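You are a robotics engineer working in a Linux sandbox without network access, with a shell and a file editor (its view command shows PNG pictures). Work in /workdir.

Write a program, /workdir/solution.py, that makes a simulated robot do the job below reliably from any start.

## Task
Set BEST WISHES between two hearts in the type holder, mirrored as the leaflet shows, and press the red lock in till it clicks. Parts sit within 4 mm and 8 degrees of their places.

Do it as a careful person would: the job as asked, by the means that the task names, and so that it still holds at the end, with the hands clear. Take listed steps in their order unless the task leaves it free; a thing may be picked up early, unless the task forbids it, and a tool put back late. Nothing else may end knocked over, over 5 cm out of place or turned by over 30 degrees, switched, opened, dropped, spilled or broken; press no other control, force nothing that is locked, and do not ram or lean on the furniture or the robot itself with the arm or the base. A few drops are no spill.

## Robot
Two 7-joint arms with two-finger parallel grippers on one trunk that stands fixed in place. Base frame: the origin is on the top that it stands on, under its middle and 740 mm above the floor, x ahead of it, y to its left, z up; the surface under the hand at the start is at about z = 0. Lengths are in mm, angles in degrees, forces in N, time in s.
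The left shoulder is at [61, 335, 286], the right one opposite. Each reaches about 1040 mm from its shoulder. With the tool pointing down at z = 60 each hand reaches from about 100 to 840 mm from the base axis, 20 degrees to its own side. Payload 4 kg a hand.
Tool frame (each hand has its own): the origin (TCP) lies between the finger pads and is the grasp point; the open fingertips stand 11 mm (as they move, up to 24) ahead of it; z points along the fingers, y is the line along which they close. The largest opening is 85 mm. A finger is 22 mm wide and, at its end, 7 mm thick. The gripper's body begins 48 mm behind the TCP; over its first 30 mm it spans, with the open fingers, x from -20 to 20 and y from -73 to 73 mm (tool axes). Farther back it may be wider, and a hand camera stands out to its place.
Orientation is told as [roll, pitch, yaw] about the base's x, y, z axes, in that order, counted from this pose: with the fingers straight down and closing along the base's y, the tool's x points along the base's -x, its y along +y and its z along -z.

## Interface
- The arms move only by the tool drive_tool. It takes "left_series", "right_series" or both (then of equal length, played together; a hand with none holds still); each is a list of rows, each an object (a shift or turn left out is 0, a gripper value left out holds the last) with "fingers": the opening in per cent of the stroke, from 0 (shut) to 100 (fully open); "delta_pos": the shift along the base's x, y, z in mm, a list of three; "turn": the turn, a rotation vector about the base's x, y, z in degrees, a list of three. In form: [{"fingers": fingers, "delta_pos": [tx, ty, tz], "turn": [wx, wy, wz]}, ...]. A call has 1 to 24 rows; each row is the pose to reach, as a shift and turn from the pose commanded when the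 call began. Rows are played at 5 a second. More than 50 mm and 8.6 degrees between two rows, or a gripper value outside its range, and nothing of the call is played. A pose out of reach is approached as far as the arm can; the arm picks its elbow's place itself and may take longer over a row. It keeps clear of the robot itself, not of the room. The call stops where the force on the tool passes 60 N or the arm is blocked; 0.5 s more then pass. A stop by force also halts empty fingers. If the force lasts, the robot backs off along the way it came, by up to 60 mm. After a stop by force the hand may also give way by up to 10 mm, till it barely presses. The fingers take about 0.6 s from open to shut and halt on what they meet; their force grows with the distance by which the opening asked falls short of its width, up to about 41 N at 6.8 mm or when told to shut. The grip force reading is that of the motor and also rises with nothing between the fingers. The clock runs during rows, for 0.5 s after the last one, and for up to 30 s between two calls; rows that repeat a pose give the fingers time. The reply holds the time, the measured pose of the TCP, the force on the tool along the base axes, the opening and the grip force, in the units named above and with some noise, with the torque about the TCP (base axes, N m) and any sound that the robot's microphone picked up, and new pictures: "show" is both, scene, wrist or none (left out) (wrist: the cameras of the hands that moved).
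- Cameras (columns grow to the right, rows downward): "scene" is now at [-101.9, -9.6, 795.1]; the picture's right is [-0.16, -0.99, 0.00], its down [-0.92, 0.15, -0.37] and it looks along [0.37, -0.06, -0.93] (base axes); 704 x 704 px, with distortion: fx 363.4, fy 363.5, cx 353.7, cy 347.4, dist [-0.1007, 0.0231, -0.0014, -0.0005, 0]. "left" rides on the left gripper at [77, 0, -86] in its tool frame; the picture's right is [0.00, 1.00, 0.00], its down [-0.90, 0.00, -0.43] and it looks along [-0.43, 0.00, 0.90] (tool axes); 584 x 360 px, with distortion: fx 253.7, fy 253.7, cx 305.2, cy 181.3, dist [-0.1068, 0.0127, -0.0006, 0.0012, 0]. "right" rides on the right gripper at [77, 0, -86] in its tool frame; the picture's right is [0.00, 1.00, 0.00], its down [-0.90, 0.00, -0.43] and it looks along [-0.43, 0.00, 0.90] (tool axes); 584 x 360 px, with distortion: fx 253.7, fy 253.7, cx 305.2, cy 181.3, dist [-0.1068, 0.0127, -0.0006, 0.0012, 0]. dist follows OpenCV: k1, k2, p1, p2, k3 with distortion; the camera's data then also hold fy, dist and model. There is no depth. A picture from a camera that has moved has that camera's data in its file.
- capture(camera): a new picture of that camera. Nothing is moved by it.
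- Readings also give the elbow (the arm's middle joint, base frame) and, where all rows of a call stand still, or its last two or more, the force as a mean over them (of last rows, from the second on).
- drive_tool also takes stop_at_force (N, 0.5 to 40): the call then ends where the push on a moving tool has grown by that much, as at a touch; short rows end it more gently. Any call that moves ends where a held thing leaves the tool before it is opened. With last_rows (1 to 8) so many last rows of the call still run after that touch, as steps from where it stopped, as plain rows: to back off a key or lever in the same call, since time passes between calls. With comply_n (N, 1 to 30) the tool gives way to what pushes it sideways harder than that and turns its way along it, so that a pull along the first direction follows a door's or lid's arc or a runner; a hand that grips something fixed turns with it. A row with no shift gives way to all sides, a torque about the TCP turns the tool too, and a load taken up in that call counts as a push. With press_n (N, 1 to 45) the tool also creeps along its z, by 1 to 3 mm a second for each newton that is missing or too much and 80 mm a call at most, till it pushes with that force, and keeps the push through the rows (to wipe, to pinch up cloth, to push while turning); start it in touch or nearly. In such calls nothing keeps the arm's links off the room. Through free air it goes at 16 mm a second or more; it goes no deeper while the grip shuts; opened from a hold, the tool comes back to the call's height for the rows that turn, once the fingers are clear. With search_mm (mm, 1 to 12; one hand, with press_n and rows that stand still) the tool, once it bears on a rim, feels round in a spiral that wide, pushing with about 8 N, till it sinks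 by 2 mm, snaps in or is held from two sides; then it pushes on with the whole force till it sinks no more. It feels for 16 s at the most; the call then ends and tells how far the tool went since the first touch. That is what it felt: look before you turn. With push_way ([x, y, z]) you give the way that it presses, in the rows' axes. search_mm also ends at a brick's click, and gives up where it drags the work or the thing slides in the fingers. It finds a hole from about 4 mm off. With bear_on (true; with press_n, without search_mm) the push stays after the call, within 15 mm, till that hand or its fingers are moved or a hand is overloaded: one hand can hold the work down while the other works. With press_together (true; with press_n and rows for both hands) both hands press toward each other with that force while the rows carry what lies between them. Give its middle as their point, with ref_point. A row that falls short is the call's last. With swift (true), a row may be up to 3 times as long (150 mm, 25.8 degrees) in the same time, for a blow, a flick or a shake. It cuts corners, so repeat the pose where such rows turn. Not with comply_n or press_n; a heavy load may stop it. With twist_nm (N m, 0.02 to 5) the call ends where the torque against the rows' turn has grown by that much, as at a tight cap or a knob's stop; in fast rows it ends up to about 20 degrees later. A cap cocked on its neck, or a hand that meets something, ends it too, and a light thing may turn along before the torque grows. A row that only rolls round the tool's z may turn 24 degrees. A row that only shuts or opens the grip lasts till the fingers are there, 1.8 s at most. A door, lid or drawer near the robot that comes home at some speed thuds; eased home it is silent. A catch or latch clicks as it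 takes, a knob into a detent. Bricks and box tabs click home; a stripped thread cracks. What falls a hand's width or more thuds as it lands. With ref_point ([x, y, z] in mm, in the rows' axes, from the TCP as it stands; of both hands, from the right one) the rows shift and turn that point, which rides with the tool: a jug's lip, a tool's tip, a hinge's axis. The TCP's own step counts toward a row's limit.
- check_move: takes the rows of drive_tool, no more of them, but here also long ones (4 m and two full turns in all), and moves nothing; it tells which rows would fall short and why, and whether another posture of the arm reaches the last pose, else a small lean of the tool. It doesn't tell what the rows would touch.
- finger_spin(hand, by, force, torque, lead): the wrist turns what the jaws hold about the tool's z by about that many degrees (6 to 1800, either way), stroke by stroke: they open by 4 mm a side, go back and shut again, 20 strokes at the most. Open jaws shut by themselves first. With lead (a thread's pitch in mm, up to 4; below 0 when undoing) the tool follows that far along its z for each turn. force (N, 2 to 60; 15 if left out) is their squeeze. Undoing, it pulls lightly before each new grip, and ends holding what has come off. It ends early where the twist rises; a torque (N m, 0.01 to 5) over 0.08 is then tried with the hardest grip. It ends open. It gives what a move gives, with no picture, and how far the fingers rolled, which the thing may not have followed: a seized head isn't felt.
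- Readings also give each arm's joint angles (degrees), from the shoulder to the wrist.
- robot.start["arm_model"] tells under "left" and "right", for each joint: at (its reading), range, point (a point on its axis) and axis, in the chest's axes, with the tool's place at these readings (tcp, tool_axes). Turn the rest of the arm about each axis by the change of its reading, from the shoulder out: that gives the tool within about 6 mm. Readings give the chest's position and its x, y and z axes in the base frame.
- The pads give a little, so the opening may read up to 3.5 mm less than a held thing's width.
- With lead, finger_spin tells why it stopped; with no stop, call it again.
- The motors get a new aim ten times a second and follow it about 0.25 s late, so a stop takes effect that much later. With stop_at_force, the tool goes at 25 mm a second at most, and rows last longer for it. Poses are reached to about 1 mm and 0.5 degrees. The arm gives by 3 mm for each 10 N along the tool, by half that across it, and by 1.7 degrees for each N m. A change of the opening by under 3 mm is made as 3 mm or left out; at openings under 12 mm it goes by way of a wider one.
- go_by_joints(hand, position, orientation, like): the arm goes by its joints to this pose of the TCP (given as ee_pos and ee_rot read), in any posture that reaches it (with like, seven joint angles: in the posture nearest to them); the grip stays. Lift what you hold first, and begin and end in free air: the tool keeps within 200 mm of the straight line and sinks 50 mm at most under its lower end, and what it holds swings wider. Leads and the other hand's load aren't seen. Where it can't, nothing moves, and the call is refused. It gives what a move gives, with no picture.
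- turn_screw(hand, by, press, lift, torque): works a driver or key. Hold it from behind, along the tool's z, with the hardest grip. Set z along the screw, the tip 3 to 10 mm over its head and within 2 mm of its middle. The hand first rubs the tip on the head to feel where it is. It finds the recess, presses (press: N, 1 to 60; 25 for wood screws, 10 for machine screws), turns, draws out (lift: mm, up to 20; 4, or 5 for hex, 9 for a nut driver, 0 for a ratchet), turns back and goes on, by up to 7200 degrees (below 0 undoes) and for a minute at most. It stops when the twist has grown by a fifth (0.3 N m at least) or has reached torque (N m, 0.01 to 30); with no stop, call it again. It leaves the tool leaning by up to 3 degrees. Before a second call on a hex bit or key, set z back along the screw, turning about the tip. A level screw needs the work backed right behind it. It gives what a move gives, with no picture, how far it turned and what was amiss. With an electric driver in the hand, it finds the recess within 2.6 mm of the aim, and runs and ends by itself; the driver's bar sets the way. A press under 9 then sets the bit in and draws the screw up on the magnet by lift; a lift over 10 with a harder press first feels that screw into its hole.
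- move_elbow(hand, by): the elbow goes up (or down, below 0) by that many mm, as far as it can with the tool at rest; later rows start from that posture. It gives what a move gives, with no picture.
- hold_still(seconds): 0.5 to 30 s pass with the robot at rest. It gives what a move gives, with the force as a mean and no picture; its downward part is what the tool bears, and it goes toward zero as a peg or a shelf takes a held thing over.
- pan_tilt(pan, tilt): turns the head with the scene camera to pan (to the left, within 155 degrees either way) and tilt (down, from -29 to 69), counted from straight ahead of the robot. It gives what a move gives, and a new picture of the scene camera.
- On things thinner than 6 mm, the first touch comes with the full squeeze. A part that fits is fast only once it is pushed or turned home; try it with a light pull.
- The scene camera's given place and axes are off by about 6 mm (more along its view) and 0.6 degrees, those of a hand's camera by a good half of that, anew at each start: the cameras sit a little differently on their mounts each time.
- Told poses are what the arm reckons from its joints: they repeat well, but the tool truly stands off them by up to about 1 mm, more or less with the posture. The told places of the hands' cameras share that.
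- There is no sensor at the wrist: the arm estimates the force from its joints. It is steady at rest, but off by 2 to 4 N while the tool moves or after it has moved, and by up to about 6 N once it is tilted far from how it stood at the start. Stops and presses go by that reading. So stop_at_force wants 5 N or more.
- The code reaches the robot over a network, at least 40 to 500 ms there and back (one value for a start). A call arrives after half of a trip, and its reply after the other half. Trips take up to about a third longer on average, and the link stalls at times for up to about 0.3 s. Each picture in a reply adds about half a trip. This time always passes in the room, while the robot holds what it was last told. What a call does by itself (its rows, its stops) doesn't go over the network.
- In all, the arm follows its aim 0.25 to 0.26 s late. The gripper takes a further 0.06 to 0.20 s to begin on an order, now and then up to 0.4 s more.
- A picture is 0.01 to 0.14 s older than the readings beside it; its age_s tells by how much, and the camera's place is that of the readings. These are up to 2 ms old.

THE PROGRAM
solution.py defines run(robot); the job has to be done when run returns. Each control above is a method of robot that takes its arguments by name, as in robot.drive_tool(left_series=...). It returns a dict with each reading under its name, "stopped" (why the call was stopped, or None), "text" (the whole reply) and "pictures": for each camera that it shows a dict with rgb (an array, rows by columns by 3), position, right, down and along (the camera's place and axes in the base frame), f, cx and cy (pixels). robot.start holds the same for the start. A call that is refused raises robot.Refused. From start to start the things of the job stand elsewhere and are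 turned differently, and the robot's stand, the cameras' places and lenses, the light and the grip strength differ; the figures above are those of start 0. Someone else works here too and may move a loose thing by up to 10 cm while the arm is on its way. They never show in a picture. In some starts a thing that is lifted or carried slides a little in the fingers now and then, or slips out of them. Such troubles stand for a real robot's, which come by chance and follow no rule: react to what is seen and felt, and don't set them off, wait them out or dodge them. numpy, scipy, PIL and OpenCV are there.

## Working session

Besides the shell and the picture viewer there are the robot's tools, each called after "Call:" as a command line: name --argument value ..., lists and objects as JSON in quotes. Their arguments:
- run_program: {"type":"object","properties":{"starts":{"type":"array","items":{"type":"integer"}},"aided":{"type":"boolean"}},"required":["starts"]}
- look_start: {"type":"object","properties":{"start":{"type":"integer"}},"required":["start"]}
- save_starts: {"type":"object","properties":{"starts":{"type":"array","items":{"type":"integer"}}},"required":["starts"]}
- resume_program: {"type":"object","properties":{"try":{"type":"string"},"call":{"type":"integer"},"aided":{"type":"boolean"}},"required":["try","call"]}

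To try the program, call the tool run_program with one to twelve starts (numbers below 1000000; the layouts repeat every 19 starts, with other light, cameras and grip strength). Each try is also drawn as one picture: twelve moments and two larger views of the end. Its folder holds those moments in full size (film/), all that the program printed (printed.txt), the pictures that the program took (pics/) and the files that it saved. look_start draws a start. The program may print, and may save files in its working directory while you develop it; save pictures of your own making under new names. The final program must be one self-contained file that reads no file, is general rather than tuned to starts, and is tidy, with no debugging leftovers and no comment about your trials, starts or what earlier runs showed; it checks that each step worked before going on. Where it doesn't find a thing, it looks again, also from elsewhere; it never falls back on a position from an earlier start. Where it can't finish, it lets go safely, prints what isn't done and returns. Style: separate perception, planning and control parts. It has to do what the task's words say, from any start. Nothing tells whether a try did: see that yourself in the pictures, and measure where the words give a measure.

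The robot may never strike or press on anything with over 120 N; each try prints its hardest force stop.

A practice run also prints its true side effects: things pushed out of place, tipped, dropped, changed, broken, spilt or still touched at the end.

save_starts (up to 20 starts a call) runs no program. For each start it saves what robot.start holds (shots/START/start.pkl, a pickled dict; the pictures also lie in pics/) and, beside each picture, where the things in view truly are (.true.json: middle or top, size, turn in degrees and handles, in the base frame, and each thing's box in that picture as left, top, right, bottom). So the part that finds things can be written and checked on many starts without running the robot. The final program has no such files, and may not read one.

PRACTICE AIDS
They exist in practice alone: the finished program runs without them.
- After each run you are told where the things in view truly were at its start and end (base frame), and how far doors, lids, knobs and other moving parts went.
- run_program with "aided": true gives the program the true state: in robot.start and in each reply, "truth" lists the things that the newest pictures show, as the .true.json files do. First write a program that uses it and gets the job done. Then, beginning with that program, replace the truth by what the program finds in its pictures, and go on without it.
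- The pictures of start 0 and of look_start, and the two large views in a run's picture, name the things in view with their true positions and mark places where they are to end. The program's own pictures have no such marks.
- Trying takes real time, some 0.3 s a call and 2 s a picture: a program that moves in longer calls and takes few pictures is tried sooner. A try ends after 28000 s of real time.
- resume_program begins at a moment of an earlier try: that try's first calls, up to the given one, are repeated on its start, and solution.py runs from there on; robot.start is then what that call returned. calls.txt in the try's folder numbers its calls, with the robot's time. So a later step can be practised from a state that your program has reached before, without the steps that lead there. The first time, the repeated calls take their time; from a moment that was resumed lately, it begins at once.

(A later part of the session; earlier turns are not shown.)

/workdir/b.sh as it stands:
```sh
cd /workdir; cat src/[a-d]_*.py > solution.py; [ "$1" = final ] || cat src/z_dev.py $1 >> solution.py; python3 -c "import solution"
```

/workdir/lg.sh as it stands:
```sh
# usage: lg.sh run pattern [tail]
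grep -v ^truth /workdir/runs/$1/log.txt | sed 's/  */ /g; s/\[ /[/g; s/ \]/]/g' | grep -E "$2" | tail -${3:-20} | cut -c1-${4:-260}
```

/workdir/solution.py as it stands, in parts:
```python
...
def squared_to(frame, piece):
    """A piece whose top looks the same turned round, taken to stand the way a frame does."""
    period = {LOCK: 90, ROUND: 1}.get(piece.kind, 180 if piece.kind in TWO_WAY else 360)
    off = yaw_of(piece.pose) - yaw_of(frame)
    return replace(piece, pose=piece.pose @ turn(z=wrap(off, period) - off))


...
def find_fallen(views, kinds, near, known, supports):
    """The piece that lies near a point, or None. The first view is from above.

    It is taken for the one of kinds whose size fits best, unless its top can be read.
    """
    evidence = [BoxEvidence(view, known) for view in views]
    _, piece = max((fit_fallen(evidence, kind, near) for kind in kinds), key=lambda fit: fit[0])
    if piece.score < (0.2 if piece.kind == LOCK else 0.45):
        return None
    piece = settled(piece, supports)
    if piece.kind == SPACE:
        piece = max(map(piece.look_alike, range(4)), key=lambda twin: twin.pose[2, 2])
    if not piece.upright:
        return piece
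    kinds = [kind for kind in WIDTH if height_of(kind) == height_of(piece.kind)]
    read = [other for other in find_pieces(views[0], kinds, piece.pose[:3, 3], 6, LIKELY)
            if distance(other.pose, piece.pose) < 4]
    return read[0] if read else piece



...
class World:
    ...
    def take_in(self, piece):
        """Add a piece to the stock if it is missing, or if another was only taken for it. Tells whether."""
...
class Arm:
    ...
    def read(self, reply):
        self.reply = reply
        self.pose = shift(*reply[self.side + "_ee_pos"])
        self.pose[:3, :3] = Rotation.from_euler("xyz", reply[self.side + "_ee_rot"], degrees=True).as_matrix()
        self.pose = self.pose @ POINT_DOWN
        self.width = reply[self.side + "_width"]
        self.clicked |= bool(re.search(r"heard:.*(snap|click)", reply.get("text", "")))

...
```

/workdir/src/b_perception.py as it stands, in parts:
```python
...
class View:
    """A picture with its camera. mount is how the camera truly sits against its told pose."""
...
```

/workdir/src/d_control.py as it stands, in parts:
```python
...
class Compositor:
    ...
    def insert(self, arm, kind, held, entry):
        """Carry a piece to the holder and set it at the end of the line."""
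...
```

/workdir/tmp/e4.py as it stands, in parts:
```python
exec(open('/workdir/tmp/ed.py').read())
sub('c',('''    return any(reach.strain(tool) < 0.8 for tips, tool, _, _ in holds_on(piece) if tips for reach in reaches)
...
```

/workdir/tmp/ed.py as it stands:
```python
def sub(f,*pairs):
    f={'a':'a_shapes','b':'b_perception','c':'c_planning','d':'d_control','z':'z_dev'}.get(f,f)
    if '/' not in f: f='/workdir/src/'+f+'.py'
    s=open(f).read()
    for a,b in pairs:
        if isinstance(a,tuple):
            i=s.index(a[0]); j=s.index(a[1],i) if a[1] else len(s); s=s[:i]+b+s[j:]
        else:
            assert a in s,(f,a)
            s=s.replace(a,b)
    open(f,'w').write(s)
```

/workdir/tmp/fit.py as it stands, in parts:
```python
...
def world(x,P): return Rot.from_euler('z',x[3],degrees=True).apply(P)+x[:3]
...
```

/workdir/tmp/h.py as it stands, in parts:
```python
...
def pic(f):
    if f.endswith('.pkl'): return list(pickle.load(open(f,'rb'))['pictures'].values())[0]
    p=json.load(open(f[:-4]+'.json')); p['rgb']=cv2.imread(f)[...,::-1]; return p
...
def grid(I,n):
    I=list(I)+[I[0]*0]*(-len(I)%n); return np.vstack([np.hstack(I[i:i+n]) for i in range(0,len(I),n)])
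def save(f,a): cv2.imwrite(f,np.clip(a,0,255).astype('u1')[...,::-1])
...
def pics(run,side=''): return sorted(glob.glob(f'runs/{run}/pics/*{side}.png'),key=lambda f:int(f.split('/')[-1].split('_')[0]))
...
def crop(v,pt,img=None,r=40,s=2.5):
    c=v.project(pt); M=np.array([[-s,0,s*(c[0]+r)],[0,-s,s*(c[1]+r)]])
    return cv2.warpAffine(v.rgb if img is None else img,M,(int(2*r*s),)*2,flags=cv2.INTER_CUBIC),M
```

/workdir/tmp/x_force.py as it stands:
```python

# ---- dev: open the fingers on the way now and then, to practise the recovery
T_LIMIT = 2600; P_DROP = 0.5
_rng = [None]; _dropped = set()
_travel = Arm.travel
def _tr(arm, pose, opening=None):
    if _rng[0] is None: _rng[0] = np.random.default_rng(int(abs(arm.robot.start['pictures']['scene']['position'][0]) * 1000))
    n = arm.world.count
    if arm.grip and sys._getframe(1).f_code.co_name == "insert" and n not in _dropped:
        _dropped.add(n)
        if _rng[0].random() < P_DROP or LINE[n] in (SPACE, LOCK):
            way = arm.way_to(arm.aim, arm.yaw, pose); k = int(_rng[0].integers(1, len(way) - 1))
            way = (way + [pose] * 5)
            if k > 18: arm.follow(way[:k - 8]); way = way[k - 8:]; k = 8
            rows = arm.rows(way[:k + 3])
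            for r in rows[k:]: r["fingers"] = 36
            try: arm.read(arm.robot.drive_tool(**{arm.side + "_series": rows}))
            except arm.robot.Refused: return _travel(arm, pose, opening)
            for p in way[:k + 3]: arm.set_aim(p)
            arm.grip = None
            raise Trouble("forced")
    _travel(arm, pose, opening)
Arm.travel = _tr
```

Call:
run_program --starts '[2,4,6,11,14,17]' --aided true

```text
start 2: the program ran to its end; ended at 228 s after 92 calls; force stops 0; side effects: none; picture: runs/015_start2/film.png
truly, at the start (base frame, mm): type holder middle [277.0, 31.0, 11.0], turned -123.0 degrees; heart type middle [319.0, -199.0, 18.0], turned -87.0 degrees; letter b type middle [368.0, 354.0, 18.0], turned -87.0 degrees; letter e type middle [320.0, -303.0, 18.0], turned -90.0 degrees; letter s type middle [374.0, 302.0, 18.0], turned -78.0 degrees; letter t type middle [320.0, -251.0, 18.0], turned -92.0 degrees; word space middle [361.0, 406.0, 16.0], turned -80.0 degrees; letter w type middle [439.0, 258.0, 18.0], turned -87.0 degrees; letter i type middle [260.0, -356.0, 18.0], turned -90.0 degrees; letter s type middle [421.0, 413.0, 18.0], turned -78.0 degrees; letter h type middle [260.0, -252.0, 18.0], turned -92.0 degrees; letter e type middle [433.0, 309.0, 18.0], turned -80.0 degrees; letter s type middle [259.0, -200.0, 18.0], turned -94.0 degrees; heart type middle [380.0, 251.0, 18.0], turned -83.0 degrees; spring lock middle [320.0, -355.0, 22.0], turned -90.0 degrees; leaflet middle [591.0, -53.0, 133.0], turned -96.0 degrees
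truly, at the end (base frame, mm): type holder middle [277.0, 31.0, 11.0], turned -123.0 degrees; heart type middle [319.0, -199.0, 18.0], turned -87.0 degrees; letter b type middle [368.0, 354.0, 18.0], turned -87.0 degrees; letter e type middle [320.0, -303.0, 18.0], turned -90.0 degrees; letter s type middle [374.0, 302.0, 18.0], turned -78.0 degrees; letter t type middle [320.0, -251.0, 18.0], turned -92.0 degrees; word space middle [361.0, 406.0, 16.0], turned -80.0 degrees; letter w type middle [439.0, 258.0, 18.0], turned -87.0 degrees; letter i type middle [260.0, -356.0, 18.0], turned -90.0 degrees; letter s type middle [421.0, 413.0, 18.0], turned -78.0 degrees; letter h type middle [260.0, -252.0, 18.0], turned -92.0 degrees; letter e type middle [433.0, 309.0, 18.0], turned -80.0 degrees; letter s type middle [259.0, -200.0, 18.0], turned -94.0 degrees; heart type middle [211.0, -1.0, 24.0], turned -122.0 degrees; spring lock middle [320.0, -355.0, 22.0], turned -90.0 degrees; letter a type middle [427.0, 361.0, 18.0], turned -78.0 degrees
[0 t=152] Looking again: forced
Not done: setting heart, B, E, S, T, word space, W, I, S, H, E, S, heart, lock; pressing the lock home; checking the finished line.
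Traceback (most recent call last):
  File "solution.py", line 1489, in search
    if not self.inspect(view, spot):
           ~~~~~~~~~~~~^^^^^^^^^^^^
  File "solution.py", line 1500, in inspect
    world.take_in([piece] if piece else [])
    ~~~~~~~~~~~~~^^^^^^^^^^^^^^^^^^^^^^^^^^
  File "solution.py", line 854, in take_in
    doubtful = [other for other in self.stock if other.kind == piece.kind and not other.read]
                                                               ^^^^^^^^^^
AttributeError: 'list' object has no attribute 'kind'
t 228

start 4: the program ran to its end; ended at 231 s after 108 calls; force stops 0; side effects: none; picture: runs/015_start4/film.png
truly, at the start (base frame, mm): type holder middle [349.0, -98.0, 11.0], turned -178.0 degrees; heart type middle [263.0, -320.0, 18.0], turned -50.0 degrees; letter b type middle [381.0, 197.0, 18.0], turned -73.0 degrees; letter e type middle [325.0, -404.0, 18.0], turned -53.0 degrees; letter s type middle [400.0, 148.0, 18.0], turned -64.0 degrees; letter t type middle [294.0, -362.0, 18.0], turned -55.0 degrees; word space middle [362.0, 245.0, 16.0], turned -66.0 degrees; letter w type middle [474.0, 121.0, 18.0], turned -73.0 degrees; letter i type middle [308.0, -481.0, 18.0], turned -53.0 degrees; letter s type middle [418.0, 267.0, 18.0], turned -64.0 degrees; letter h type middle [246.0, -398.0, 18.0], turned -55.0 degrees; letter e type middle [456.0, 170.0, 18.0], turned -66.0 degrees; letter s type middle [214.0, -356.0, 18.0], turned -57.0 degrees; heart type middle [418.0, 100.0, 18.0], turned -69.0 degrees; spring lock middle [356.0, -445.0, 22.0], turned -53.0 degrees; leaflet middle [667.0, -192.0, 133.0], turned -90.0 degrees
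truly, at the end (base frame, mm): type holder middle [350.0, -98.0, 11.0], turned -178.0 degrees; heart type middle [263.0, -320.0, 18.0], turned -50.0 degrees; letter b type middle [279.0, -42.0, 33.0], turned -172.0 degrees; letter e type middle [325.0, -404.0, 18.0], turned -53.0 degrees; letter s type middle [400.0, 148.0, 18.0], turned -64.0 degrees; letter t type middle [294.0, -362.0, 18.0], turned -55.0 degrees; word space middle [362.0, 245.0, 16.0], turned -66.0 degrees; letter w type middle [474.0, 121.0, 18.0], turned -73.0 degrees; letter i type middle [308.0, -481.0, 18.0], turned -53.0 degrees; letter s type middle [418.0, 267.0, 18.0], turned -64.0 degrees; letter h type middle [246.0, -398.0, 18.0], turned -55.0 degrees; letter e type middle [456.0, 170.0, 18.0], turned -66.0 degrees; letter s type middle [214.0, -356.0, 18.0], turned -57.0 degrees; heart type middle [252.0, -64.0, 24.0], turned -178.0 degrees; spring lock middle [356.0, -445.0, 22.0], turned -53.0 degrees; letter o type middle [277.0, -440.0, 18.0], turned -55.0 degrees
[1 t=153] Looking again: forced
Not done: setting B, E, S, T, word space, W, I, S, H, E, S, heart, lock; pressing the lock home; checking the finished line.
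Traceback (most recent call last):
  File "solution.py", line 1489, in search
    if not self.inspect(view, spot):
           ~~~~~~~~~~~~^^^^^^^^^^^^
  File "solution.py", line 1500, in inspect
    world.take_in([piece] if piece else [])
    ~~~~~~~~~~~~~^^^^^^^^^^^^^^^^^^^^^^^^^^
  File "solution.py", line 854, in take_in
    doubtful = [other for other in self.stock if other.kind == piece.kind and not other.read]
                                                               ^^^^^^^^^^
AttributeError: 'list' object has no attribute 'kind'
t 230

start 6: the program ran to its end; ended at 264 s after 112 calls; force stops 0; side effects: none; picture: runs/015_start6/film.png
truly, at the start (base frame, mm): type holder middle [213.0, -66.0, 11.0], turned 12.0 degrees; heart type middle [308.0, -251.0, 18.0], turned -89.0 degrees; letter b type middle [325.0, 279.0, 18.0], turned -110.0 degrees; letter e type middle [304.0, -355.0, 18.0], turned -92.0 degrees; letter s type middle [311.0, 229.0, 18.0], turned -101.0 degrees; letter t type middle [306.0, -303.0, 18.0], turned -94.0 degrees; word space middle [339.0, 329.0, 16.0], turned -103.0 degrees; letter w type middle [355.0, 163.0, 18.0], turned -110.0 degrees; letter i type middle [242.0, -405.0, 18.0], turned -92.0 degrees; letter s type middle [397.0, 313.0, 18.0], turned -101.0 degrees; letter h type middle [246.0, -301.0, 18.0], turned -94.0 degrees; letter e type middle [369.0, 213.0, 18.0], turned -103.0 degrees; letter s type middle [248.0, -249.0, 18.0], turned -96.0 degrees; heart type middle [297.0, 179.0, 18.0], turned -106.0 degrees; spring lock middle [302.0, -407.0, 22.0], turned -92.0 degrees; leaflet middle [574.0, -20.0, 133.0], turned -90.0 degrees
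truly, at the end (base frame, mm): type holder middle [213.0, -66.0, 11.0], turned 12.0 degrees; heart type middle [308.0, -251.0, 18.0], turned -89.0 degrees; letter b type middle [314.0, 154.0, 18.0], turned -70.0 degrees; letter e type middle [304.0, -355.0, 18.0], turned -92.0 degrees; letter s type middle [311.0, 229.0, 18.0], turned -101.0 degrees; letter t type middle [306.0, -303.0, 18.0], turned -94.0 degrees; word space middle [339.0, 329.0, 16.0], turned -103.0 degrees; letter w type middle [297.0, 184.0, 18.0], turned -110.0 degrees; letter i type middle [242.0, -405.0, 18.0], turned -92.0 degrees; letter s type middle [397.0, 313.0, 18.0], turned -101.0 degrees; letter h type middle [246.0, -301.0, 18.0], turned -94.0 degrees; letter e type middle [369.0, 213.0, 18.0], turned -103.0 degrees; letter s type middle [248.0, -249.0, 18.0], turned -96.0 degrees; heart type middle [313.0, -84.0, 24.0], turned 12.0 degrees; spring lock middle [302.0, -407.0, 22.0], turned -92.0 degrees; letter o type middle [244.0, -353.0, 18.0], turned -94.0 degrees
[1 t=168] Looking again: forced
Not done: setting B, E, S, T, word space, W, I, S, H, E, S, heart, lock; pressing the lock home; checking the finished line.
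Traceback (most recent call last):
  File "solution.py", line 1489, in search
    if not self.inspect(view, spot):
           ~~~~~~~~~~~~^^^^^^^^^^^^
  File "solution.py", line 1500, in inspect
    world.take_in([piece] if piece else [])
    ~~~~~~~~~~~~~^^^^^^^^^^^^^^^^^^^^^^^^^^
  File "solution.py", line 854, in take_in
    doubtful = [other for other in self.stock if other.kind == piece.kind and not other.read]
                                                               ^^^^^^^^^^
AttributeError: 'list' object has no attribute 'kind'
t 263

start 11: the program ran to its end; ended at 226 s after 96 calls; force stops 0; side effects: none; picture: runs/015_start11/film.png
truly, at the start (base frame, mm): type holder middle [335.0, -62.0, 11.0], turned 22.0 degrees; heart type middle [363.0, -256.0, 18.0], turned -69.0 degrees; letter b type middle [190.0, 217.0, 18.0], turned -99.0 degrees; letter e type middle [395.0, -355.0, 18.0], turned -72.0 degrees; letter s type middle [186.0, 166.0, 18.0], turned -90.0 degrees; letter t type middle [379.0, -306.0, 18.0], turned -74.0 degrees; word space middle [195.0, 269.0, 16.0], turned -92.0 degrees; letter w type middle [240.0, 108.0, 18.0], turned -99.0 degrees; letter i type middle [353.0, -423.0, 18.0], turned -72.0 degrees; letter s type middle [255.0, 263.0, 18.0], turned -90.0 degrees; letter h type middle [322.0, -324.0, 18.0], turned -74.0 degrees; letter e type middle [245.0, 160.0, 18.0], turned -92.0 degrees; letter s type middle [306.0, -274.0, 18.0], turned -76.0 degrees; heart type middle [181.0, 114.0, 18.0], turned -95.0 degrees; spring lock middle [411.0, -405.0, 22.0], turned -72.0 degrees; leaflet middle [605.0, -133.0, 133.0], turned -95.0 degrees
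truly, at the end (base frame, mm): type holder middle [335.0, -62.0, 11.0], turned 22.0 degrees; heart type middle [363.0, -256.0, 18.0], turned -69.0 degrees; letter b type middle [190.0, 217.0, 18.0], turned -99.0 degrees; letter e type middle [395.0, -355.0, 18.0], turned -72.0 degrees; letter s type middle [186.0, 166.0, 18.0], turned -90.0 degrees; letter t type middle [379.0, -306.0, 18.0], turned -74.0 degrees; word space middle [195.0, 269.0, 16.0], turned -92.0 degrees; letter w type middle [240.0, 108.0, 18.0], turned -99.0 degrees; letter i type middle [353.0, -423.0, 18.0], turned -72.0 degrees; letter s type middle [255.0, 264.0, 18.0], turned -90.0 degrees; letter h type middle [322.0, -324.0, 18.0], turned -74.0 degrees; letter e type middle [245.0, 160.0, 18.0], turned -92.0 degrees; letter s type middle [306.0, -274.0, 18.0], turned -76.0 degrees; heart type middle [213.0, 91.0, 18.0], turned -84.0 degrees; spring lock middle [411.0, -405.0, 22.0], turned -72.0 degrees; letter o type middle [338.0, -374.0, 18.0], turned -74.0 degrees
[0 t=127] Looking again: forced
Not done: setting heart, B, E, S, T, word space, W, I, S, H, E, S, heart, lock; pressing the lock home; checking the finished line.
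Traceback (most recent call last):
  File "solution.py", line 1489, in search
    if not self.inspect(view, spot):
           ~~~~~~~~~~~~^^^^^^^^^^^^
  File "solution.py", line 1500, in inspect
    world.take_in([piece] if piece else [])
    ~~~~~~~~~~~~~^^^^^^^^^^^^^^^^^^^^^^^^^^
  File "solution.py", line 854, in take_in
    doubtful = [other for other in self.stock if other.kind == piece.kind and not other.read]
                                                               ^^^^^^^^^^
AttributeError: 'list' object has no attribute 'kind'
t 225

start 14: the program ran to its end; ended at 243 s after 112 calls; force stops 0; side effects: none; picture: runs/015_start14/film.png
truly, at the start (base frame, mm): type holder middle [336.0, -85.0, 11.0], turned 154.0 degrees; heart type middle [243.0, -293.0, 18.0], turned -50.0 degrees; letter b type middle [299.0, 261.0, 18.0], turned -100.0 degrees; letter e type middle [305.0, -376.0, 18.0], turned -53.0 degrees; letter s type middle [293.0, 209.0, 18.0], turned -91.0 degrees; letter t type middle [274.0, -335.0, 18.0], turned -55.0 degrees; word space middle [305.0, 312.0, 16.0], turned -93.0 degrees; letter w type middle [348.0, 151.0, 18.0], turned -100.0 degrees; letter i type middle [288.0, -454.0, 18.0], turned -53.0 degrees; letter s type middle [364.0, 306.0, 18.0], turned -91.0 degrees; letter h type middle [226.0, -370.0, 18.0], turned -55.0 degrees; letter e type middle [353.0, 203.0, 18.0], turned -93.0 degrees; letter s type middle [195.0, -329.0, 18.0], turned -57.0 degrees; heart type middle [288.0, 157.0, 18.0], turned -96.0 degrees; spring lock middle [336.0, -418.0, 22.0], turned -53.0 degrees; letter a type middle [359.0, 254.0, 18.0], turned -91.0 degrees
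truly, at the end (base frame, mm): type holder middle [336.0, -85.0, 11.0], turned 154.0 degrees; heart type middle [243.0, -293.0, 18.0], turned -50.0 degrees; letter b type middle [288.0, 42.0, 12.0], turned 174.0 degrees; letter e type middle [305.0, -376.0, 18.0], turned -53.0 degrees; letter s type middle [293.0, 209.0, 18.0], turned -91.0 degrees; letter t type middle [274.0, -335.0, 18.0], turned -55.0 degrees; word space middle [305.0, 312.0, 16.0], turned -93.0 degrees; letter w type middle [348.0, 151.0, 18.0], turned -100.0 degrees; letter i type middle [288.0, -454.0, 18.0], turned -53.0 degrees; letter s type middle [364.0, 306.0, 18.0], turned -91.0 degrees; letter h type middle [226.0, -370.0, 18.0], turned -55.0 degrees; letter e type middle [353.0, 203.0, 18.0], turned -93.0 degrees; letter s type middle [195.0, -329.0, 18.0], turned -57.0 degrees; heart type middle [268.0, -9.0, 24.0], turned 153.0 degrees; spring lock middle [336.0, -418.0, 22.0], turned -53.0 degrees; letter o type middle [257.0, -412.0, 18.0], turned -55.0 degrees
[1 t=160] Looking again: forced
Not done: setting B, E, S, T, word space, W, I, S, H, E, S, heart, lock; pressing the lock home; checking the finished line.
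Traceback (most recent call last):
  File "solution.py", line 1489, in search
    if not self.inspect(view, spot):
           ~~~~~~~~~~~~^^^^^^^^^^^^
  File "solution.py", line 1500, in inspect
    world.take_in([piece] if piece else [])
    ~~~~~~~~~~~~~^^^^^^^^^^^^^^^^^^^^^^^^^^
  File "solution.py", line 854, in take_in
    doubtful = [other for other in self.stock if other.kind == piece.kind and not other.read]
                                                               ^^^^^^^^^^
AttributeError: 'list' object has no attribute 'kind'
t 243

start 17: the program ran to its end; ended at 239 s after 96 calls; force stops 0; side effects: none; picture: runs/015_start17/film.png
truly, at the start (base frame, mm): type holder middle [279.0, 83.0, 11.0], turned 9.0 degrees; heart type middle [326.0, -83.0, 18.0], turned -58.0 degrees; letter b type middle [251.0, 362.0, 18.0], turned -97.0 degrees; letter e type middle [376.0, -174.0, 18.0], turned -61.0 degrees; letter s type middle [248.0, 310.0, 18.0], turned -88.0 degrees; letter t type middle [351.0, -129.0, 18.0], turned -63.0 degrees; word space middle [254.0, 413.0, 16.0], turned -90.0 degrees; letter w type middle [305.0, 254.0, 18.0], turned -97.0 degrees; letter i type middle [348.0, -249.0, 18.0], turned -61.0 degrees; letter s type middle [313.0, 410.0, 18.0], turned -88.0 degrees; letter h type middle [298.0, -157.0, 18.0], turned -63.0 degrees; letter e type middle [308.0, 306.0, 18.0], turned -90.0 degrees; letter s type middle [273.0, -112.0, 18.0], turned -65.0 degrees; heart type middle [245.0, 258.0, 18.0], turned -93.0 degrees; spring lock middle [401.0, -220.0, 22.0], turned -61.0 degrees; leaflet middle [586.0, 0.0, 133.0], turned -88.0 degrees
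truly, at the end (base frame, mm): type holder middle [279.0, 83.0, 11.0], turned 9.0 degrees; heart type middle [326.0, -83.0, 18.0], turned -58.0 degrees; letter b type middle [251.0, 362.0, 18.0], turned -97.0 degrees; letter e type middle [376.0, -174.0, 18.0], turned -61.0 degrees; letter s type middle [248.0, 310.0, 18.0], turned -88.0 degrees; letter t type middle [351.0, -129.0, 18.0], turned -63.0 degrees; word space middle [254.0, 413.0, 16.0], turned -90.0 degrees; letter w type middle [304.0, 254.0, 18.0], turned -97.0 degrees; letter i type middle [348.0, -249.0, 18.0], turned -61.0 degrees; letter s type middle [313.0, 410.0, 18.0], turned -88.0 degrees; letter h type middle [298.0, -157.0, 18.0], turned -63.0 degrees; letter e type middle [307.0, 306.0, 18.0], turned -90.0 degrees; letter s type middle [273.0, -112.0, 18.0], turned -65.0 degrees; heart type middle [248.0, 254.0, 18.0], turned -92.0 degrees; spring lock middle [401.0, -220.0, 22.0], turned -61.0 degrees; letter a type middle [310.0, 358.0, 18.0], turned -88.0 degrees
[0 t=149] Looking again: forced
Not done: setting heart, B, E, S, T, word space, W, I, S, H, E, S, heart, lock; pressing the lock home; checking the finished line.
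Traceback (most recent call last):
  File "solution.py", line 1489, in search
    if not self.inspect(view, spot):
           ~~~~~~~~~~~~^^^^^^^^^^^^
  File "solution.py", line 1500, in inspect
    world.take_in([piece] if piece else [])
    ~~~~~~~~~~~~~^^^^^^^^^^^^^^^^^^^^^^^^^^
  File "solution.py", line 854, in take_in
    doubtful = [other for other in self.stock if other.kind == piece.kind and not other.read]
                                                               ^^^^^^^^^^
AttributeError: 'list' object has no attribute 'kind'
t 238
```

```bash
cd /workdir && cat > tmp/e5.py <<'E'
exec(open('/workdir/tmp/ed.py').read())
sub('d',('''        world.take_in([piece] if piece else [])
        return bool(piece)
''','''        return bool(piece) and world.take_in(piece)
'''))
sub('b',('    return read[0] if read else piece','    return squared_to(piece.pose, read[0]) if read else piece'))
E
python3 tmp/e5.py; sh b.sh tmp/x_force.py; python3 -m pyflakes solution.py 2>&1 | head
```

```text
python3.13: No module named pyflakes
```

Call:
run_program --starts '[2,4,6,11]' --aided true

```text
start 2: the program ran to its end; ended at 1664 s after 719 calls; force stops 0; side effects: none; picture: runs/016_start2/film.png
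truly, at the start (base frame, mm): type holder middle [277.0, 31.0, 11.0], turned -123.0 degrees; heart type middle [319.0, -199.0, 18.0], turned -87.0 degrees; letter b type middle [368.0, 354.0, 18.0], turned -87.0 degrees; letter e type middle [320.0, -303.0, 18.0], turned -90.0 degrees; letter s type middle [374.0, 302.0, 18.0], turned -78.0 degrees; letter t type middle [320.0, -251.0, 18.0], turned -92.0 degrees; word space middle [361.0, 406.0, 16.0], turned -80.0 degrees; letter w type middle [439.0, 258.0, 18.0], turned -87.0 degrees; letter i type middle [260.0, -356.0, 18.0], turned -90.0 degrees; letter s type middle [421.0, 413.0, 18.0], turned -78.0 degrees; letter h type middle [260.0, -252.0, 18.0], turned -92.0 degrees; letter e type middle [433.0, 309.0, 18.0], turned -80.0 degrees; letter s type middle [259.0, -200.0, 18.0], turned -94.0 degrees; heart type middle [380.0, 251.0, 18.0], turned -83.0 degrees; spring lock middle [320.0, -355.0, 22.0], turned -90.0 degrees; leaflet middle [591.0, -53.0, 133.0], turned -96.0 degrees
truly, at the end (base frame, mm): type holder middle [277.0, 31.0, 11.0], turned -123.0 degrees; heart type middle [319.0, -199.0, 18.0], turned -87.0 degrees; letter b type middle [202.0, -15.0, 24.0], turned -123.0 degrees; letter e type middle [320.0, -303.0, 18.0], turned -90.0 degrees; letter s type middle [375.0, 303.0, 18.0], turned -76.0 degrees; letter t type middle [320.0, -251.0, 18.0], turned -92.0 degrees; word space middle [361.0, 406.0, 16.0], turned -80.0 degrees; letter w type middle [439.0, 258.0, 18.0], turned -87.0 degrees; letter i type middle [260.0, -356.0, 18.0], turned -90.0 degrees; letter s type middle [421.0, 413.0, 18.0], turned -78.0 degrees; letter h type middle [260.0, -252.0, 18.0], turned -92.0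 degrees; letter e type middle [213.0, 10.0, 24.0], turned 147.0 degrees; letter s type middle [259.0, -200.0, 18.0], turned -94.0 degrees; heart type middle [193.0, -29.0, 24.0], turned -123.0 degrees; spring lock middle [320.0, -355.0, 22.0], turned -90.0 degrees; letter a type middle [427.0, 361.0, 18.0], turned -78.0 degrees
[0 t=151] Looking again: forced
[0 t=156] Looking again: the left hand did not get where it was sent
[1 t=284] Looking again: forced
(put 0) [2 t=510] Looking again: forced
[2 t=581] Looking again: no hand gets at the E
[2 t=648] Looking again: no hand gets at the E
[2 t=731] Looking again: no hand gets at the E
[2 t=804] Looking again: no hand gets at the E
[2 t=886] Looking again: no hand gets at the E
[2 t=958] Looking again: no hand gets at the E
[2 t=1040] Looking again: no hand gets at the E
[2 t=1111] Looking again: no hand gets at the E
[2 t=1192] Looking again: no hand gets at the E
[2 t=1262] Looking again: no hand gets at the E
[2 t=1343] Looking again: no hand gets at the E
[2 t=1414] Looking again: no hand gets at the E
[2 t=1496] Looking again: no hand gets at the E
[2 t=1565] Looking again: no hand gets at the E
Not done: setting E, S, T, word space, W, I, S, H, E, S, heart, lock; pressing the lock home; checking the finished line.
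t 1664

start 4: the program ran to its end; ended at 1689 s after 825 calls; force stops 0; side effects: none; picture: runs/016_start4/film.png
truly, at the start (base frame, mm): type holder middle [349.0, -98.0, 11.0], turned -178.0 degrees; heart type middle [263.0, -320.0, 18.0], turned -50.0 degrees; letter b type middle [381.0, 197.0, 18.0], turned -73.0 degrees; letter e type middle [325.0, -404.0, 18.0], turned -53.0 degrees; letter s type middle [400.0, 148.0, 18.0], turned -64.0 degrees; letter t type middle [294.0, -362.0, 18.0], turned -55.0 degrees; word space middle [362.0, 245.0, 16.0], turned -66.0 degrees; letter w type middle [474.0, 121.0, 18.0], turned -73.0 degrees; letter i type middle [308.0, -481.0, 18.0], turned -53.0 degrees; letter s type middle [418.0, 267.0, 18.0], turned -64.0 degrees; letter h type middle [246.0, -398.0, 18.0], turned -55.0 degrees; letter e type middle [456.0, 170.0, 18.0], turned -66.0 degrees; letter s type middle [214.0, -356.0, 18.0], turned -57.0 degrees; heart type middle [418.0, 100.0, 18.0], turned -69.0 degrees; spring lock middle [356.0, -445.0, 22.0], turned -53.0 degrees; leaflet middle [667.0, -192.0, 133.0], turned -90.0 degrees
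truly, at the end (base frame, mm): type holder middle [350.0, -98.0, 11.0], turned -178.0 degrees; heart type middle [263.0, -320.0, 18.0], turned -50.0 degrees; letter b type middle [269.0, -63.0, 24.0], turned -178.0 degrees; letter e type middle [325.0, -404.0, 18.0], turned -53.0 degrees; letter s type middle [294.0, -62.0, 24.0], turned -178.0 degrees; letter t type middle [309.0, -61.0, 24.0], turned -178.0 degrees; word space middle [331.0, -60.0, 26.0], turned 3.0 degrees; letter w type middle [474.0, 121.0, 18.0], turned -73.0 degrees; letter i type middle [308.0, -481.0, 18.0], turned -53.0 degrees; letter s type middle [418.0, 267.0, 18.0], turned -64.0 degrees; letter h type middle [246.0, -398.0, 18.0], turned -55.0 degrees; letter e type middle [282.0, -62.0, 24.0], turned -178.0 degrees; letter s type middle [214.0, -356.0, 18.0], turned -57.0 degrees; heart type middle [252.0, -63.0, 24.0], turned -178.0 degrees; spring lock middle [356.0, -445.0, 22.0], turned -53.0 degrees; letter o type middle [277.0, -440.0, 18.0], turned -55.0 degrees
[1 t=152] Looking again: forced
[4 t=367] Looking again: a piece slipped out of the left hand
(put 15) [5 t=585] Looking again: a piece slipped out of the right hand
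[5 t=671] Looking again: forced
[5 t=741] Looking again: no hand gets at the word space
[5 t=808] Looking again: no hand gets at the word space
[5 t=911] Looking again: no hand gets at the word space
[5 t=979] Looking again: no hand gets at the word space
[5 t=1046] Looking again: no hand gets at the word space
[5 t=1117] Looking again: no hand gets at the word space
[5 t=1184] Looking again: no hand gets at the word space
[5 t=1249] Looking again: no hand gets at the word space
[5 t=1349] Looking again: no hand gets at the word space
[5 t=1415] Looking again: no hand gets at the word space
[5 t=1481] Looking again: no hand gets at the word space
[5 t=1546] Looking again: no hand gets at the word space
[5 t=1613] Looking again: no hand gets at the word space
Not done: setting word space, W, I, S, H, E, S, heart, lock; pressing the lock home; checking the finished line.
t 1689

start 6: the program ran to its end; ended at 1997 s after 944 calls; force stops 0; side effects: none; picture: runs/016_start6/film.png
truly, at the start (base frame, mm): type holder middle [213.0, -66.0, 11.0], turned 12.0 degrees; heart type middle [308.0, -251.0, 18.0], turned -89.0 degrees; letter b type middle [325.0, 279.0, 18.0], turned -110.0 degrees; letter e type middle [304.0, -355.0, 18.0], turned -92.0 degrees; letter s type middle [311.0, 229.0, 18.0], turned -101.0 degrees; letter t type middle [306.0, -303.0, 18.0], turned -94.0 degrees; word space middle [339.0, 329.0, 16.0], turned -103.0 degrees; letter w type middle [355.0, 163.0, 18.0], turned -110.0 degrees; letter i type middle [242.0, -405.0, 18.0], turned -92.0 degrees; letter s type middle [397.0, 313.0, 18.0], turned -101.0 degrees; letter h type middle [246.0, -301.0, 18.0], turned -94.0 degrees; letter e type middle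 [369.0, 213.0, 18.0], turned -103.0 degrees; letter s type middle [248.0, -249.0, 18.0], turned -96.0 degrees; heart type middle [297.0, 179.0, 18.0], turned -106.0 degrees; spring lock middle [302.0, -407.0, 22.0], turned -92.0 degrees; leaflet middle [574.0, -20.0, 133.0], turned -90.0 degrees
truly, at the end (base frame, mm): type holder middle [213.0, -66.0, 11.0], turned 12.0 degrees; heart type middle [308.0, -251.0, 18.0], turned -89.0 degrees; letter b type middle [298.0, -88.0, 24.0], turned 12.0 degrees; letter e type middle [304.0, -355.0, 18.0], turned -92.0 degrees; letter s type middle [272.0, -93.0, 24.0], turned 12.0 degrees; letter t type middle [259.0, -96.0, 24.0], turned 12.0 degrees; word space middle [246.0, -98.0, 22.0], turned -168.0 degrees; letter w type middle [230.0, -101.0, 24.0], turned 12.0 degrees; letter i type middle [320.0, -161.0, 12.0], turned 90.0 degrees; letter s type middle [393.0, 209.0, 15.0], turned -153.0 degrees; letter h type middle [246.0, -301.0, 18.0], turned -94.0 degrees; letter e type middle [285.0, -90.0, 24.0], turned 12.0 degrees; letter s type middle [248.0, -249.0, 18.0], turned -96.0 degrees; heart type middle [314.0, -84.0, 24.0], turned 12.0 degrees; spring lock middle [302.0, -407.0, 22.0], turned -92.0 degrees; letter o type middle [244.0, -353.0, 18.0], turned -94.0 degrees
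[1 t=170] Looking again: forced
[2 t=307] Looking again: forced
[3 t=426] Looking again: forced
[3 t=602] Looking again: the fingers met something on their way down
[4 t=846] Looking again: forced
[5 t=1134] Looking again: forced
[6 t=1326] Looking again: forced
(put 63) (put 15) [7 t=1832] Looking again: forced
(put 63) [7 t=1929] Looking again: the right hand did not get where it was sent
[7 t=1929] Looking again: the right hand did not get where it was sent
[7 t=1929] Looking again: the right hand did not get where it was sent
[7 t=1929] Looking again: the right hand did not get where it was sent
[7 t=1929] Looking again: the right hand did not get where it was sent
[7 t=1929] Looking again: the right hand did not get where it was sent
[7 t=1929] Looking again: the right hand did not get where it was sent
[7 t=1929] Looking again: the right hand did not get where it was sent
[7 t=1929] Looking again: the right hand did not get where it was sent
[7 t=1929] Looking again: the right hand did not get where it was sent
[7 t=1929] Looking again: the right hand did not get where it was sent
[7 t=1929] Looking again: the right hand did not get where it was sent
[7 t=1929] Looking again: the right hand did not get where it was sent
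[7 t=1929] Looking again: the right hand did not get where it was sent
[7 t=1929] Looking again: the right hand did not get where it was sent
[7 t=1929] Looking again: the right hand did not get where it was sent
[7 t=1929] Looking again: the right hand did not get where it was sent
[7 t=1929] Looking again: the right hand did not get where it was sent
[7 t=1929] Looking again: the right hand did not get where it was sent
[7 t=1929] Looking again: the right hand did not get where it was sent
[7 t=1929] Looking again: the right hand did not get where it was sent
[7 t=1929] Looking again: the right hand did not get where it was sent
[7 t=1929] Looking again: the right hand did not get where it was sent
[7 t=1929] Looking again: the right hand did not get where it was sent
[7 t=1929] Looking again: the right hand did not get where it was sent
[7 t=1929] Not done: setting I, S, H, E, S, heart, lock; pressing the lock home; checking the finished line.
t 1929

start 11: the program ran to its end; ended at 1834 s after 824 calls; force stops 0; side effects: none; picture: runs/016_start11/film.png
truly, at the start (base frame, mm): type holder middle [335.0, -62.0, 11.0], turned 22.0 degrees; heart type middle [363.0, -256.0, 18.0], turned -69.0 degrees; letter b type middle [190.0, 217.0, 18.0], turned -99.0 degrees; letter e type middle [395.0, -355.0, 18.0], turned -72.0 degrees; letter s type middle [186.0, 166.0, 18.0], turned -90.0 degrees; letter t type middle [379.0, -306.0, 18.0], turned -74.0 degrees; word space middle [195.0, 269.0, 16.0], turned -92.0 degrees; letter w type middle [240.0, 108.0, 18.0], turned -99.0 degrees; letter i type middle [353.0, -423.0, 18.0], turned -72.0 degrees; letter s type middle [255.0, 263.0, 18.0], turned -90.0 degrees; letter h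 type middle [322.0, -324.0, 18.0], turned -74.0 degrees; letter e type middle [245.0, 160.0, 18.0], turned -92.0 degrees; letter s type middle [306.0, -274.0, 18.0], turned -76.0 degrees; heart type middle [181.0, 114.0, 18.0], turned -95.0 degrees; spring lock middle [411.0, -405.0, 22.0], turned -72.0 degrees; leaflet middle [605.0, -133.0, 133.0], turned -95.0 degrees
truly, at the end (base frame, mm): type holder middle [335.0, -62.0, 11.0], turned 22.0 degrees; heart type middle [438.0, -61.0, 24.0], turned 21.0 degrees; letter b type middle [423.0, -68.0, 24.0], turned 21.0 degrees; letter e type middle [395.0, -355.0, 18.0], turned -72.0 degrees; letter s type middle [186.0, 166.0, 18.0], turned -90.0 degrees; letter t type middle [386.0, -82.0, 24.0], turned 21.0 degrees; word space middle [374.0, -87.0, 22.0], turned 22.0 degrees; letter w type middle [359.0, -93.0, 24.0], turned 22.0 degrees; letter i type middle [439.0, -179.0, 12.0], turned -30.0 degrees; letter s type middle [255.0, 264.0, 18.0], turned -90.0 degrees; letter h type middle [322.0, -324.0, 18.0], turned -74.0 degrees; letter e type middle [411.0, -73.0, 24.0], turned 21.0 degrees; letter s type middle [399.0, -77.0, 24.0], turned 21.0 degrees; heart type middle [214.0, 92.0, 18.0], turned -81.0 degrees; spring lock middle [411.0, -405.0, 22.0], turned -72.0 degrees; letter o type middle [338.0, -374.0, 18.0], turned -74.0 degrees
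[0 t=125] Looking again: forced
(put 0) [1 t=371] Looking again: forced
(put 63) [2 t=613] Looking again: forced
(put 0) (put 0) [5 t=1038] Looking again: forced
(put 63) (put 0) [6 t=1389] Looking again: forced
(put 0) (put 63) [7 t=1709] Looking again: forced
(put 63) [7 t=1732] Looking again: the right hand did not get where it was sent
[7 t=1732] Looking again: the right hand did not get where it was sent
[7 t=1732] Looking again: the right hand did not get where it was sent
[7 t=1732] Looking again: the right hand did not get where it was sent
[7 t=1732] Looking again: the right hand did not get where it was sent
[7 t=1732] Looking again: the right hand did not get where it was sent
[7 t=1732] Looking again: the right hand did not get where it was sent
[7 t=1732] Looking again: the right hand did not get where it was sent
[7 t=1732] Looking again: the right hand did not get where it was sent
[7 t=1732] Looking again: the right hand did not get where it was sent
[7 t=1732] Looking again: the right hand did not get where it was sent
[7 t=1732] Looking again: the right hand did not get where it was sent
[7 t=1732] Looking again: the right hand did not get where it was sent
[7 t=1732] Looking again: the right hand did not get where it was sent
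[7 t=1732] Looking again: the right hand did not get where it was sent
[7 t=1732] Looking again: the right hand did not get where it was sent
[7 t=1732] Looking again: the right hand did not get where it was sent
[7 t=1732] Looking again: the right hand did not get where it was sent
[7 t=1732] Looking again: the right hand did not get where it was sent
[7 t=1732] Looking again: the right hand did not get where it was sent
[7 t=1732] Looking again: the right hand did not get where it was sent
[7 t=1732] Looking again: the right hand did not get where it was sent
[7 t=1732] Looking again: the right hand did not get where it was sent
[7 t=1732] Looking again: the right hand did not get where it was sent
[7 t=1732] Looking again: the right hand did not get where it was sent
[7 t=1732] Looking again: the right hand did not get where it was sent
[7 t=1732] Looking again: the right hand did not get where it was sent
[7 t=1732] Not done: setting I, S, H, E, S, heart, lock; pressing the lock home; checking the finished line.
t 1732
```

```bash
cd /workdir; for s in 2 4; do echo == $s; sh lg.sh 016_start$s 'FALLEN' 3 230; done; for s in 2 6 11; do echo == $s; sh lg.sh 016_start$s . 10000 420 | grep -m1 -B3 -A3 'did not get where'; done; sh lg.sh 016_start6 . 10000 330 | grep -m1 -B9 'met something'; sh lg.sh 016_start2 'look.*inspect' 1;sh lg.sh 016_start4 'look.*inspect' 1
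```

```text
== 2
 FALLEN 5 ['E'] [213. 7. 15.] -> ('E', [212.3, 9.9, 23.2], 'zaxis', [-0.63, 0.42, 0.65], 147, 0.82, False) [('letter b type', [202.0, -15.0, 24.0], 0, -123.0), ('letter e type', [213.0, 10.0, 24.0], 50, 147.0)]
 FALLEN 5 ['E'] [213. 9. 15.] -> ('E', [212.5, 10.3, 23.0], 'zaxis', [-0.63, 0.4, 0.66], -34, 0.81, False) [('letter b type', [202.0, -15.0, 24.0], 0, -123.0), ('letter e type', [213.0, 10.0, 24.0], 50, 147.0)]
 FALLEN 5 ['E'] [213. 7. 15.] -> ('E', [212.3, 9.9, 23.3], 'zaxis', [-0.63, 0.43, 0.65], -33, 0.82, False) [('letter b type', [202.0, -15.0, 24.0], 0, -123.0), ('letter e type', [213.0, 10.0, 24.0], 50, 147.0)]
== 4
 FALLEN 5 ['word space'] [327. -61. 15.] -> ('word space', [329.4, -59.8, 24.8], 'zaxis', [0.07, -0.57, 0.82], -178, 0.58, False) [('letter t type', [309.0, -61.0, 24.0], 0, -178.0), ('word space', [331.0, -60.0, 26.0], 37, 3.0)]
 FALLEN 5 ['word space'] [327. -62. 15.] -> ('word space', [329.3, -59.8, 24.8], 'zaxis', [0.07, -0.57, 0.82], -178, 0.58, False) [('letter t type', [309.0, -61.0, 24.0], 0, -178.0), ('word space', [331.0, -60.0, 26.0], 37, 3.0)]
 FALLEN 5 ['word space'] [328. -61. 15.] -> ('word space', [329.3, -59.9, 24.7], 'zaxis', [0.08, -0.57, 0.82], 2, 0.59, False) [('letter t type', [309.0, -61.0, 24.0], 0, -178.0), ('word space', [331.0, -60.0, 26.0], 37, 3.0)]
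== 2
TROUBLE 0 forced
STEP done set_next 0
 156.0 l arrive<travel<_tr 19 [370.3 172.9 139.3 -9.] err [109.13 167.21 -0.7] F [-1.9 -1.8 -2.1] w 70.0 j [-17 33 -62 118 39 52 122] 
TROUBLE 0 the left hand did not get where it was sent
STEP done w 0
 161.6 l arrive<travel<_tr 24 [350.2 490.1 340.1 109.9] err [0.2 0.1 0.1] F [-1.3 -1.6 -1.9] w 70.0 j [-71 6 -46 96 4 80 95] 
 spot [241.19 52.78 0. -123.]
== 6
 spot [220.28 -102.55 0. 12.]
 holder [221.18 -103.41 0. 11.8] [0.7 -1.03 0. -0.2]
1973.6 r arrive<travel<_tr 29 [331.8 -444.6 318.2 -126.2] err [-18.2 45.4 -21.8] F [-0.5 0.5 1.] w 70.0 j [-67 64 -132 105 -131 -118 175] ['right hand out of reach, approached as far as the arm can: row 22 (row 22: joint 6, 7 at its end (1 is at the shoulder); short by 10.0 mm and 3.0 degrees)']
TROUBLE 7 the right hand did not get where it was sent
STEP done w 7
1974.5 r arrive<travel<_tr 5 [331.9 -444.2 318. -126.3] err [-18.1 45.8 -22.] F [-0.4 0.5 1.1] w 70.0 j [-67 64 -132 105 -131 -118 175] ['right hand out of reach, approached as far as the arm can: row 1 (row 1: joint 6, 7 at its end (1 is at the shoulder); short by 14.0 mm and 4.0 degrees)']
TROUBLE 7 the right hand did not get where it was sent
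== 11
 spot [349.55 -96.2 0. 21.]
 holder [350.25 -96.31 0. 21.46] [0.62 -0.35 0. 0.46]
1807.5 r arrive<travel<_tr 28 [344.3 -440.4 315.7 -126.] err [-5.7 49.6 -24.3] F [0.2 1.5 -1.3] w 70.4 j [-65 64 -131 104 -130 -118 175] ['right hand out of reach, approached as far as the arm can: row 21 (row 21: joint 6, 7 at its end (1 is at the shoulder); short by 11.0 mm and 3.0 degrees)']
TROUBLE 7 the right hand did not get where it was sent
STEP done w 7
1808.4 r arrive<travel<_tr 5 [344.2 -440.2 316.3 -126.2] err [-5.8 49.8 -23.7] F [0.4 2.3 -0.9] w 70.4 j [-65 64 -130 104 -130 -118 175] ['right hand out of reach, approached as far as the arm can: row 1 (row 1: joint 6, 7 at its end (1 is at the shoulder); short by 15.0 mm and 4.0 degrees)']
TROUBLE 7 the right hand did not get where it was sent
 look left look_from<inspect<search 72
 588.4 l arrive<travel<_tr 19 [372.2 264.1 67.2 -62.43] err [-0.56 -0.49 0.24] F [0.3 -1.4 -1.2] w 70.0 j [-36 33 -32 140 -67 8 -42] 
 look left look_from<inspect<search 73
 found []
 FALLEN 5 ['A'] [374. 263. 15.] -> ('A', [382.9, 262.9, 17.1], 'zaxis', [-0.0, -0.0, 1.0], -99, 0.57, False) [('letter s type', [388.0, 269.0, 41.0], 10, -87.0), ('letter a type', [383.0, 263.0, 18.0], 0, -101.0)]
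STOCK 3 missing {}
STEP done w 3
 600.1 l arrive<travel<_tr 40 [394. 271.6 82.4 93.31] err [0. 0.05 0.29] F [-1.3 0.3 0.9] w 36.0 j [-30 39 -45 117 24 42 58] 
 602.2 l feel_to<take<pick 11 [391.3 272.1 69.3 93.23] err [1.42 0.76 15.19] F [-1.1 0.7 3.3] w 36.3 j [-30 40 -44 118 25 41 57] {'stop_at_force': 9} ["stopped in row 7 (left hand): the force on the tool changed by as much as was asked; the commanded pose now lies on the row's line, as far along as the tool got"]
TROUBLE 3 the fingers met something on their way down
 look left look_from<inspect<search 193
 look right look_from<inspect<search 227
```

```bash
cd /workdir && sh lg.sh 016_start6 'FALLEN|TROUBLE|STOCK' 1000 260 | head -40 | sed -n 6,24p; python3 - <<'E'
import sys; sys.path.insert(0,'tmp')
from h import *
I=[]
for r,ns,pt in (('016_start2',range(190,194),(213,10,24)),('016_start4',range(224,228),(331,-60,26)),('016_start6',range(70,74),(386,266,28))):
    fs=[f for f in pics(r) if '/000' not in f]
    for n in ns: I.append(crop(View(pic(fs[n-1])),pt,r=55,s=2.5)[0])
save('tmp/a.png',grid(I,4))
E
```

```text
 FALLEN 5 ['E'] [325. 56. 15.] -> ('E', [325.0, 54.6, 11.1], 'zaxis', [0.0, 0.0, 1.0], -42, 0.95, True) [('letter e type', [325.0, 55.0, 12.0], 0, -42.0)]
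STOCK 2 missing {}
TROUBLE 3 forced
 FALLEN 5 ['S', 'A'] [384. 270. 15.] -> ('S', [387.9, 268.9, 39.9], 'zaxis', [0.14, 0.17, 0.98], -87, 0.85, False) [('letter s type', [388.0, 269.0, 41.0], 10, -87.0), ('letter a type', [383.0, 263.0, 18.0], 0, -101.0)]
 FALLEN 5 ['A'] [374. 263. 15.] -> ('A', [382.9, 262.9, 17.1], 'zaxis', [-0.0, -0.0, 1.0], -99, 0.57, False) [('letter s type', [388.0, 269.0, 41.0], 10, -87.0), ('letter a type', [383.0, 263.0, 18.0], 0, -101.0)]
STOCK 3 missing {}
TROUBLE 3 the fingers met something on their way down
 FALLEN 5 ['S', 'A'] [375. 264. 15.] -> ('S', [380.4, 262.1, 40.8], 'zaxis', [0.0, 0.0, 1.0], -82, 0.98, True) [('letter s type', [380.0, 262.0, 41.0], 0, -84.0), ('letter a type', [383.0, 262.0, 18.0], 0, -100.0)]
 FALLEN 5 ['A'] [390. 257. 15.] -> ('A', [382.9, 262.2, 17.1], 'zaxis', [0.0, 0.0, 1.0], -100, 0.58, False) [('letter s type', [380.0, 262.0, 41.0], 0, -84.0), ('letter a type', [383.0, 262.0, 18.0], 0, -100.0)]
STOCK 3 missing {}
TROUBLE 4 forced
 FALLEN 5 ['T', 'S', 'A'] [308. -301. 15.] -> ('T', [306.6, -300.7, 17.1], 'zaxis', [0.0, 0.0, 1.0], -94, 0.98, True) [('letter t type', [306.0, -301.0, 18.0], 0, -94.0)]
 FALLEN 5 ['S', 'A'] [374. 261. 15.] -> ('S', [380.6, 262.2, 40.8], 'zaxis', [0.0, 0.0, 1.0], -83, 0.98, True) [('letter s type', [380.0, 262.0, 41.0], 0, -84.0), ('letter a type', [383.0, 262.0, 18.0], 0, -100.0)]
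 FALLEN 5 ['A'] [386. 257. 15.] -> ('A', [382.8, 261.9, 17.1], 'zaxis', [0.0, -0.0, 1.0], -99, 0.61, False) [('letter s type', [380.0, 262.0, 41.0], 0, -84.0), ('letter a type', [383.0, 262.0, 18.0], 0, -100.0)]
STOCK 4 missing {}
TROUBLE 5 forced
 FALLEN 5 ['word space', 'S', 'A'] [295. 190. 15.] -> ('word space', [296.2, 187.5, 16.0], 'zaxis', [0.0, 0.0, 1.0], -10, 0.99, True) [('word space', [296.0, 188.0, 16.0], 0, 170.0)]
 FALLEN 5 ['S', 'A'] [385. 272. 15.] -> ('A', [382.8, 262.1, 17.1], 'zaxis', [0.0, -0.0, 1.0], -100, 0.86, False) [('letter a type', [383.0, 262.0, 18.0], 0, -100.0)]
 FALLEN 5 ['S'] [391. 208. 15.] -> ('S', [392.7, 209.4, 13.6], 'zaxis', [-0.43, 0.9, -0.0], 116, 0.9, False) [('letter s type', [393.0, 209.0, 15.0], 90, -153.0)]
```

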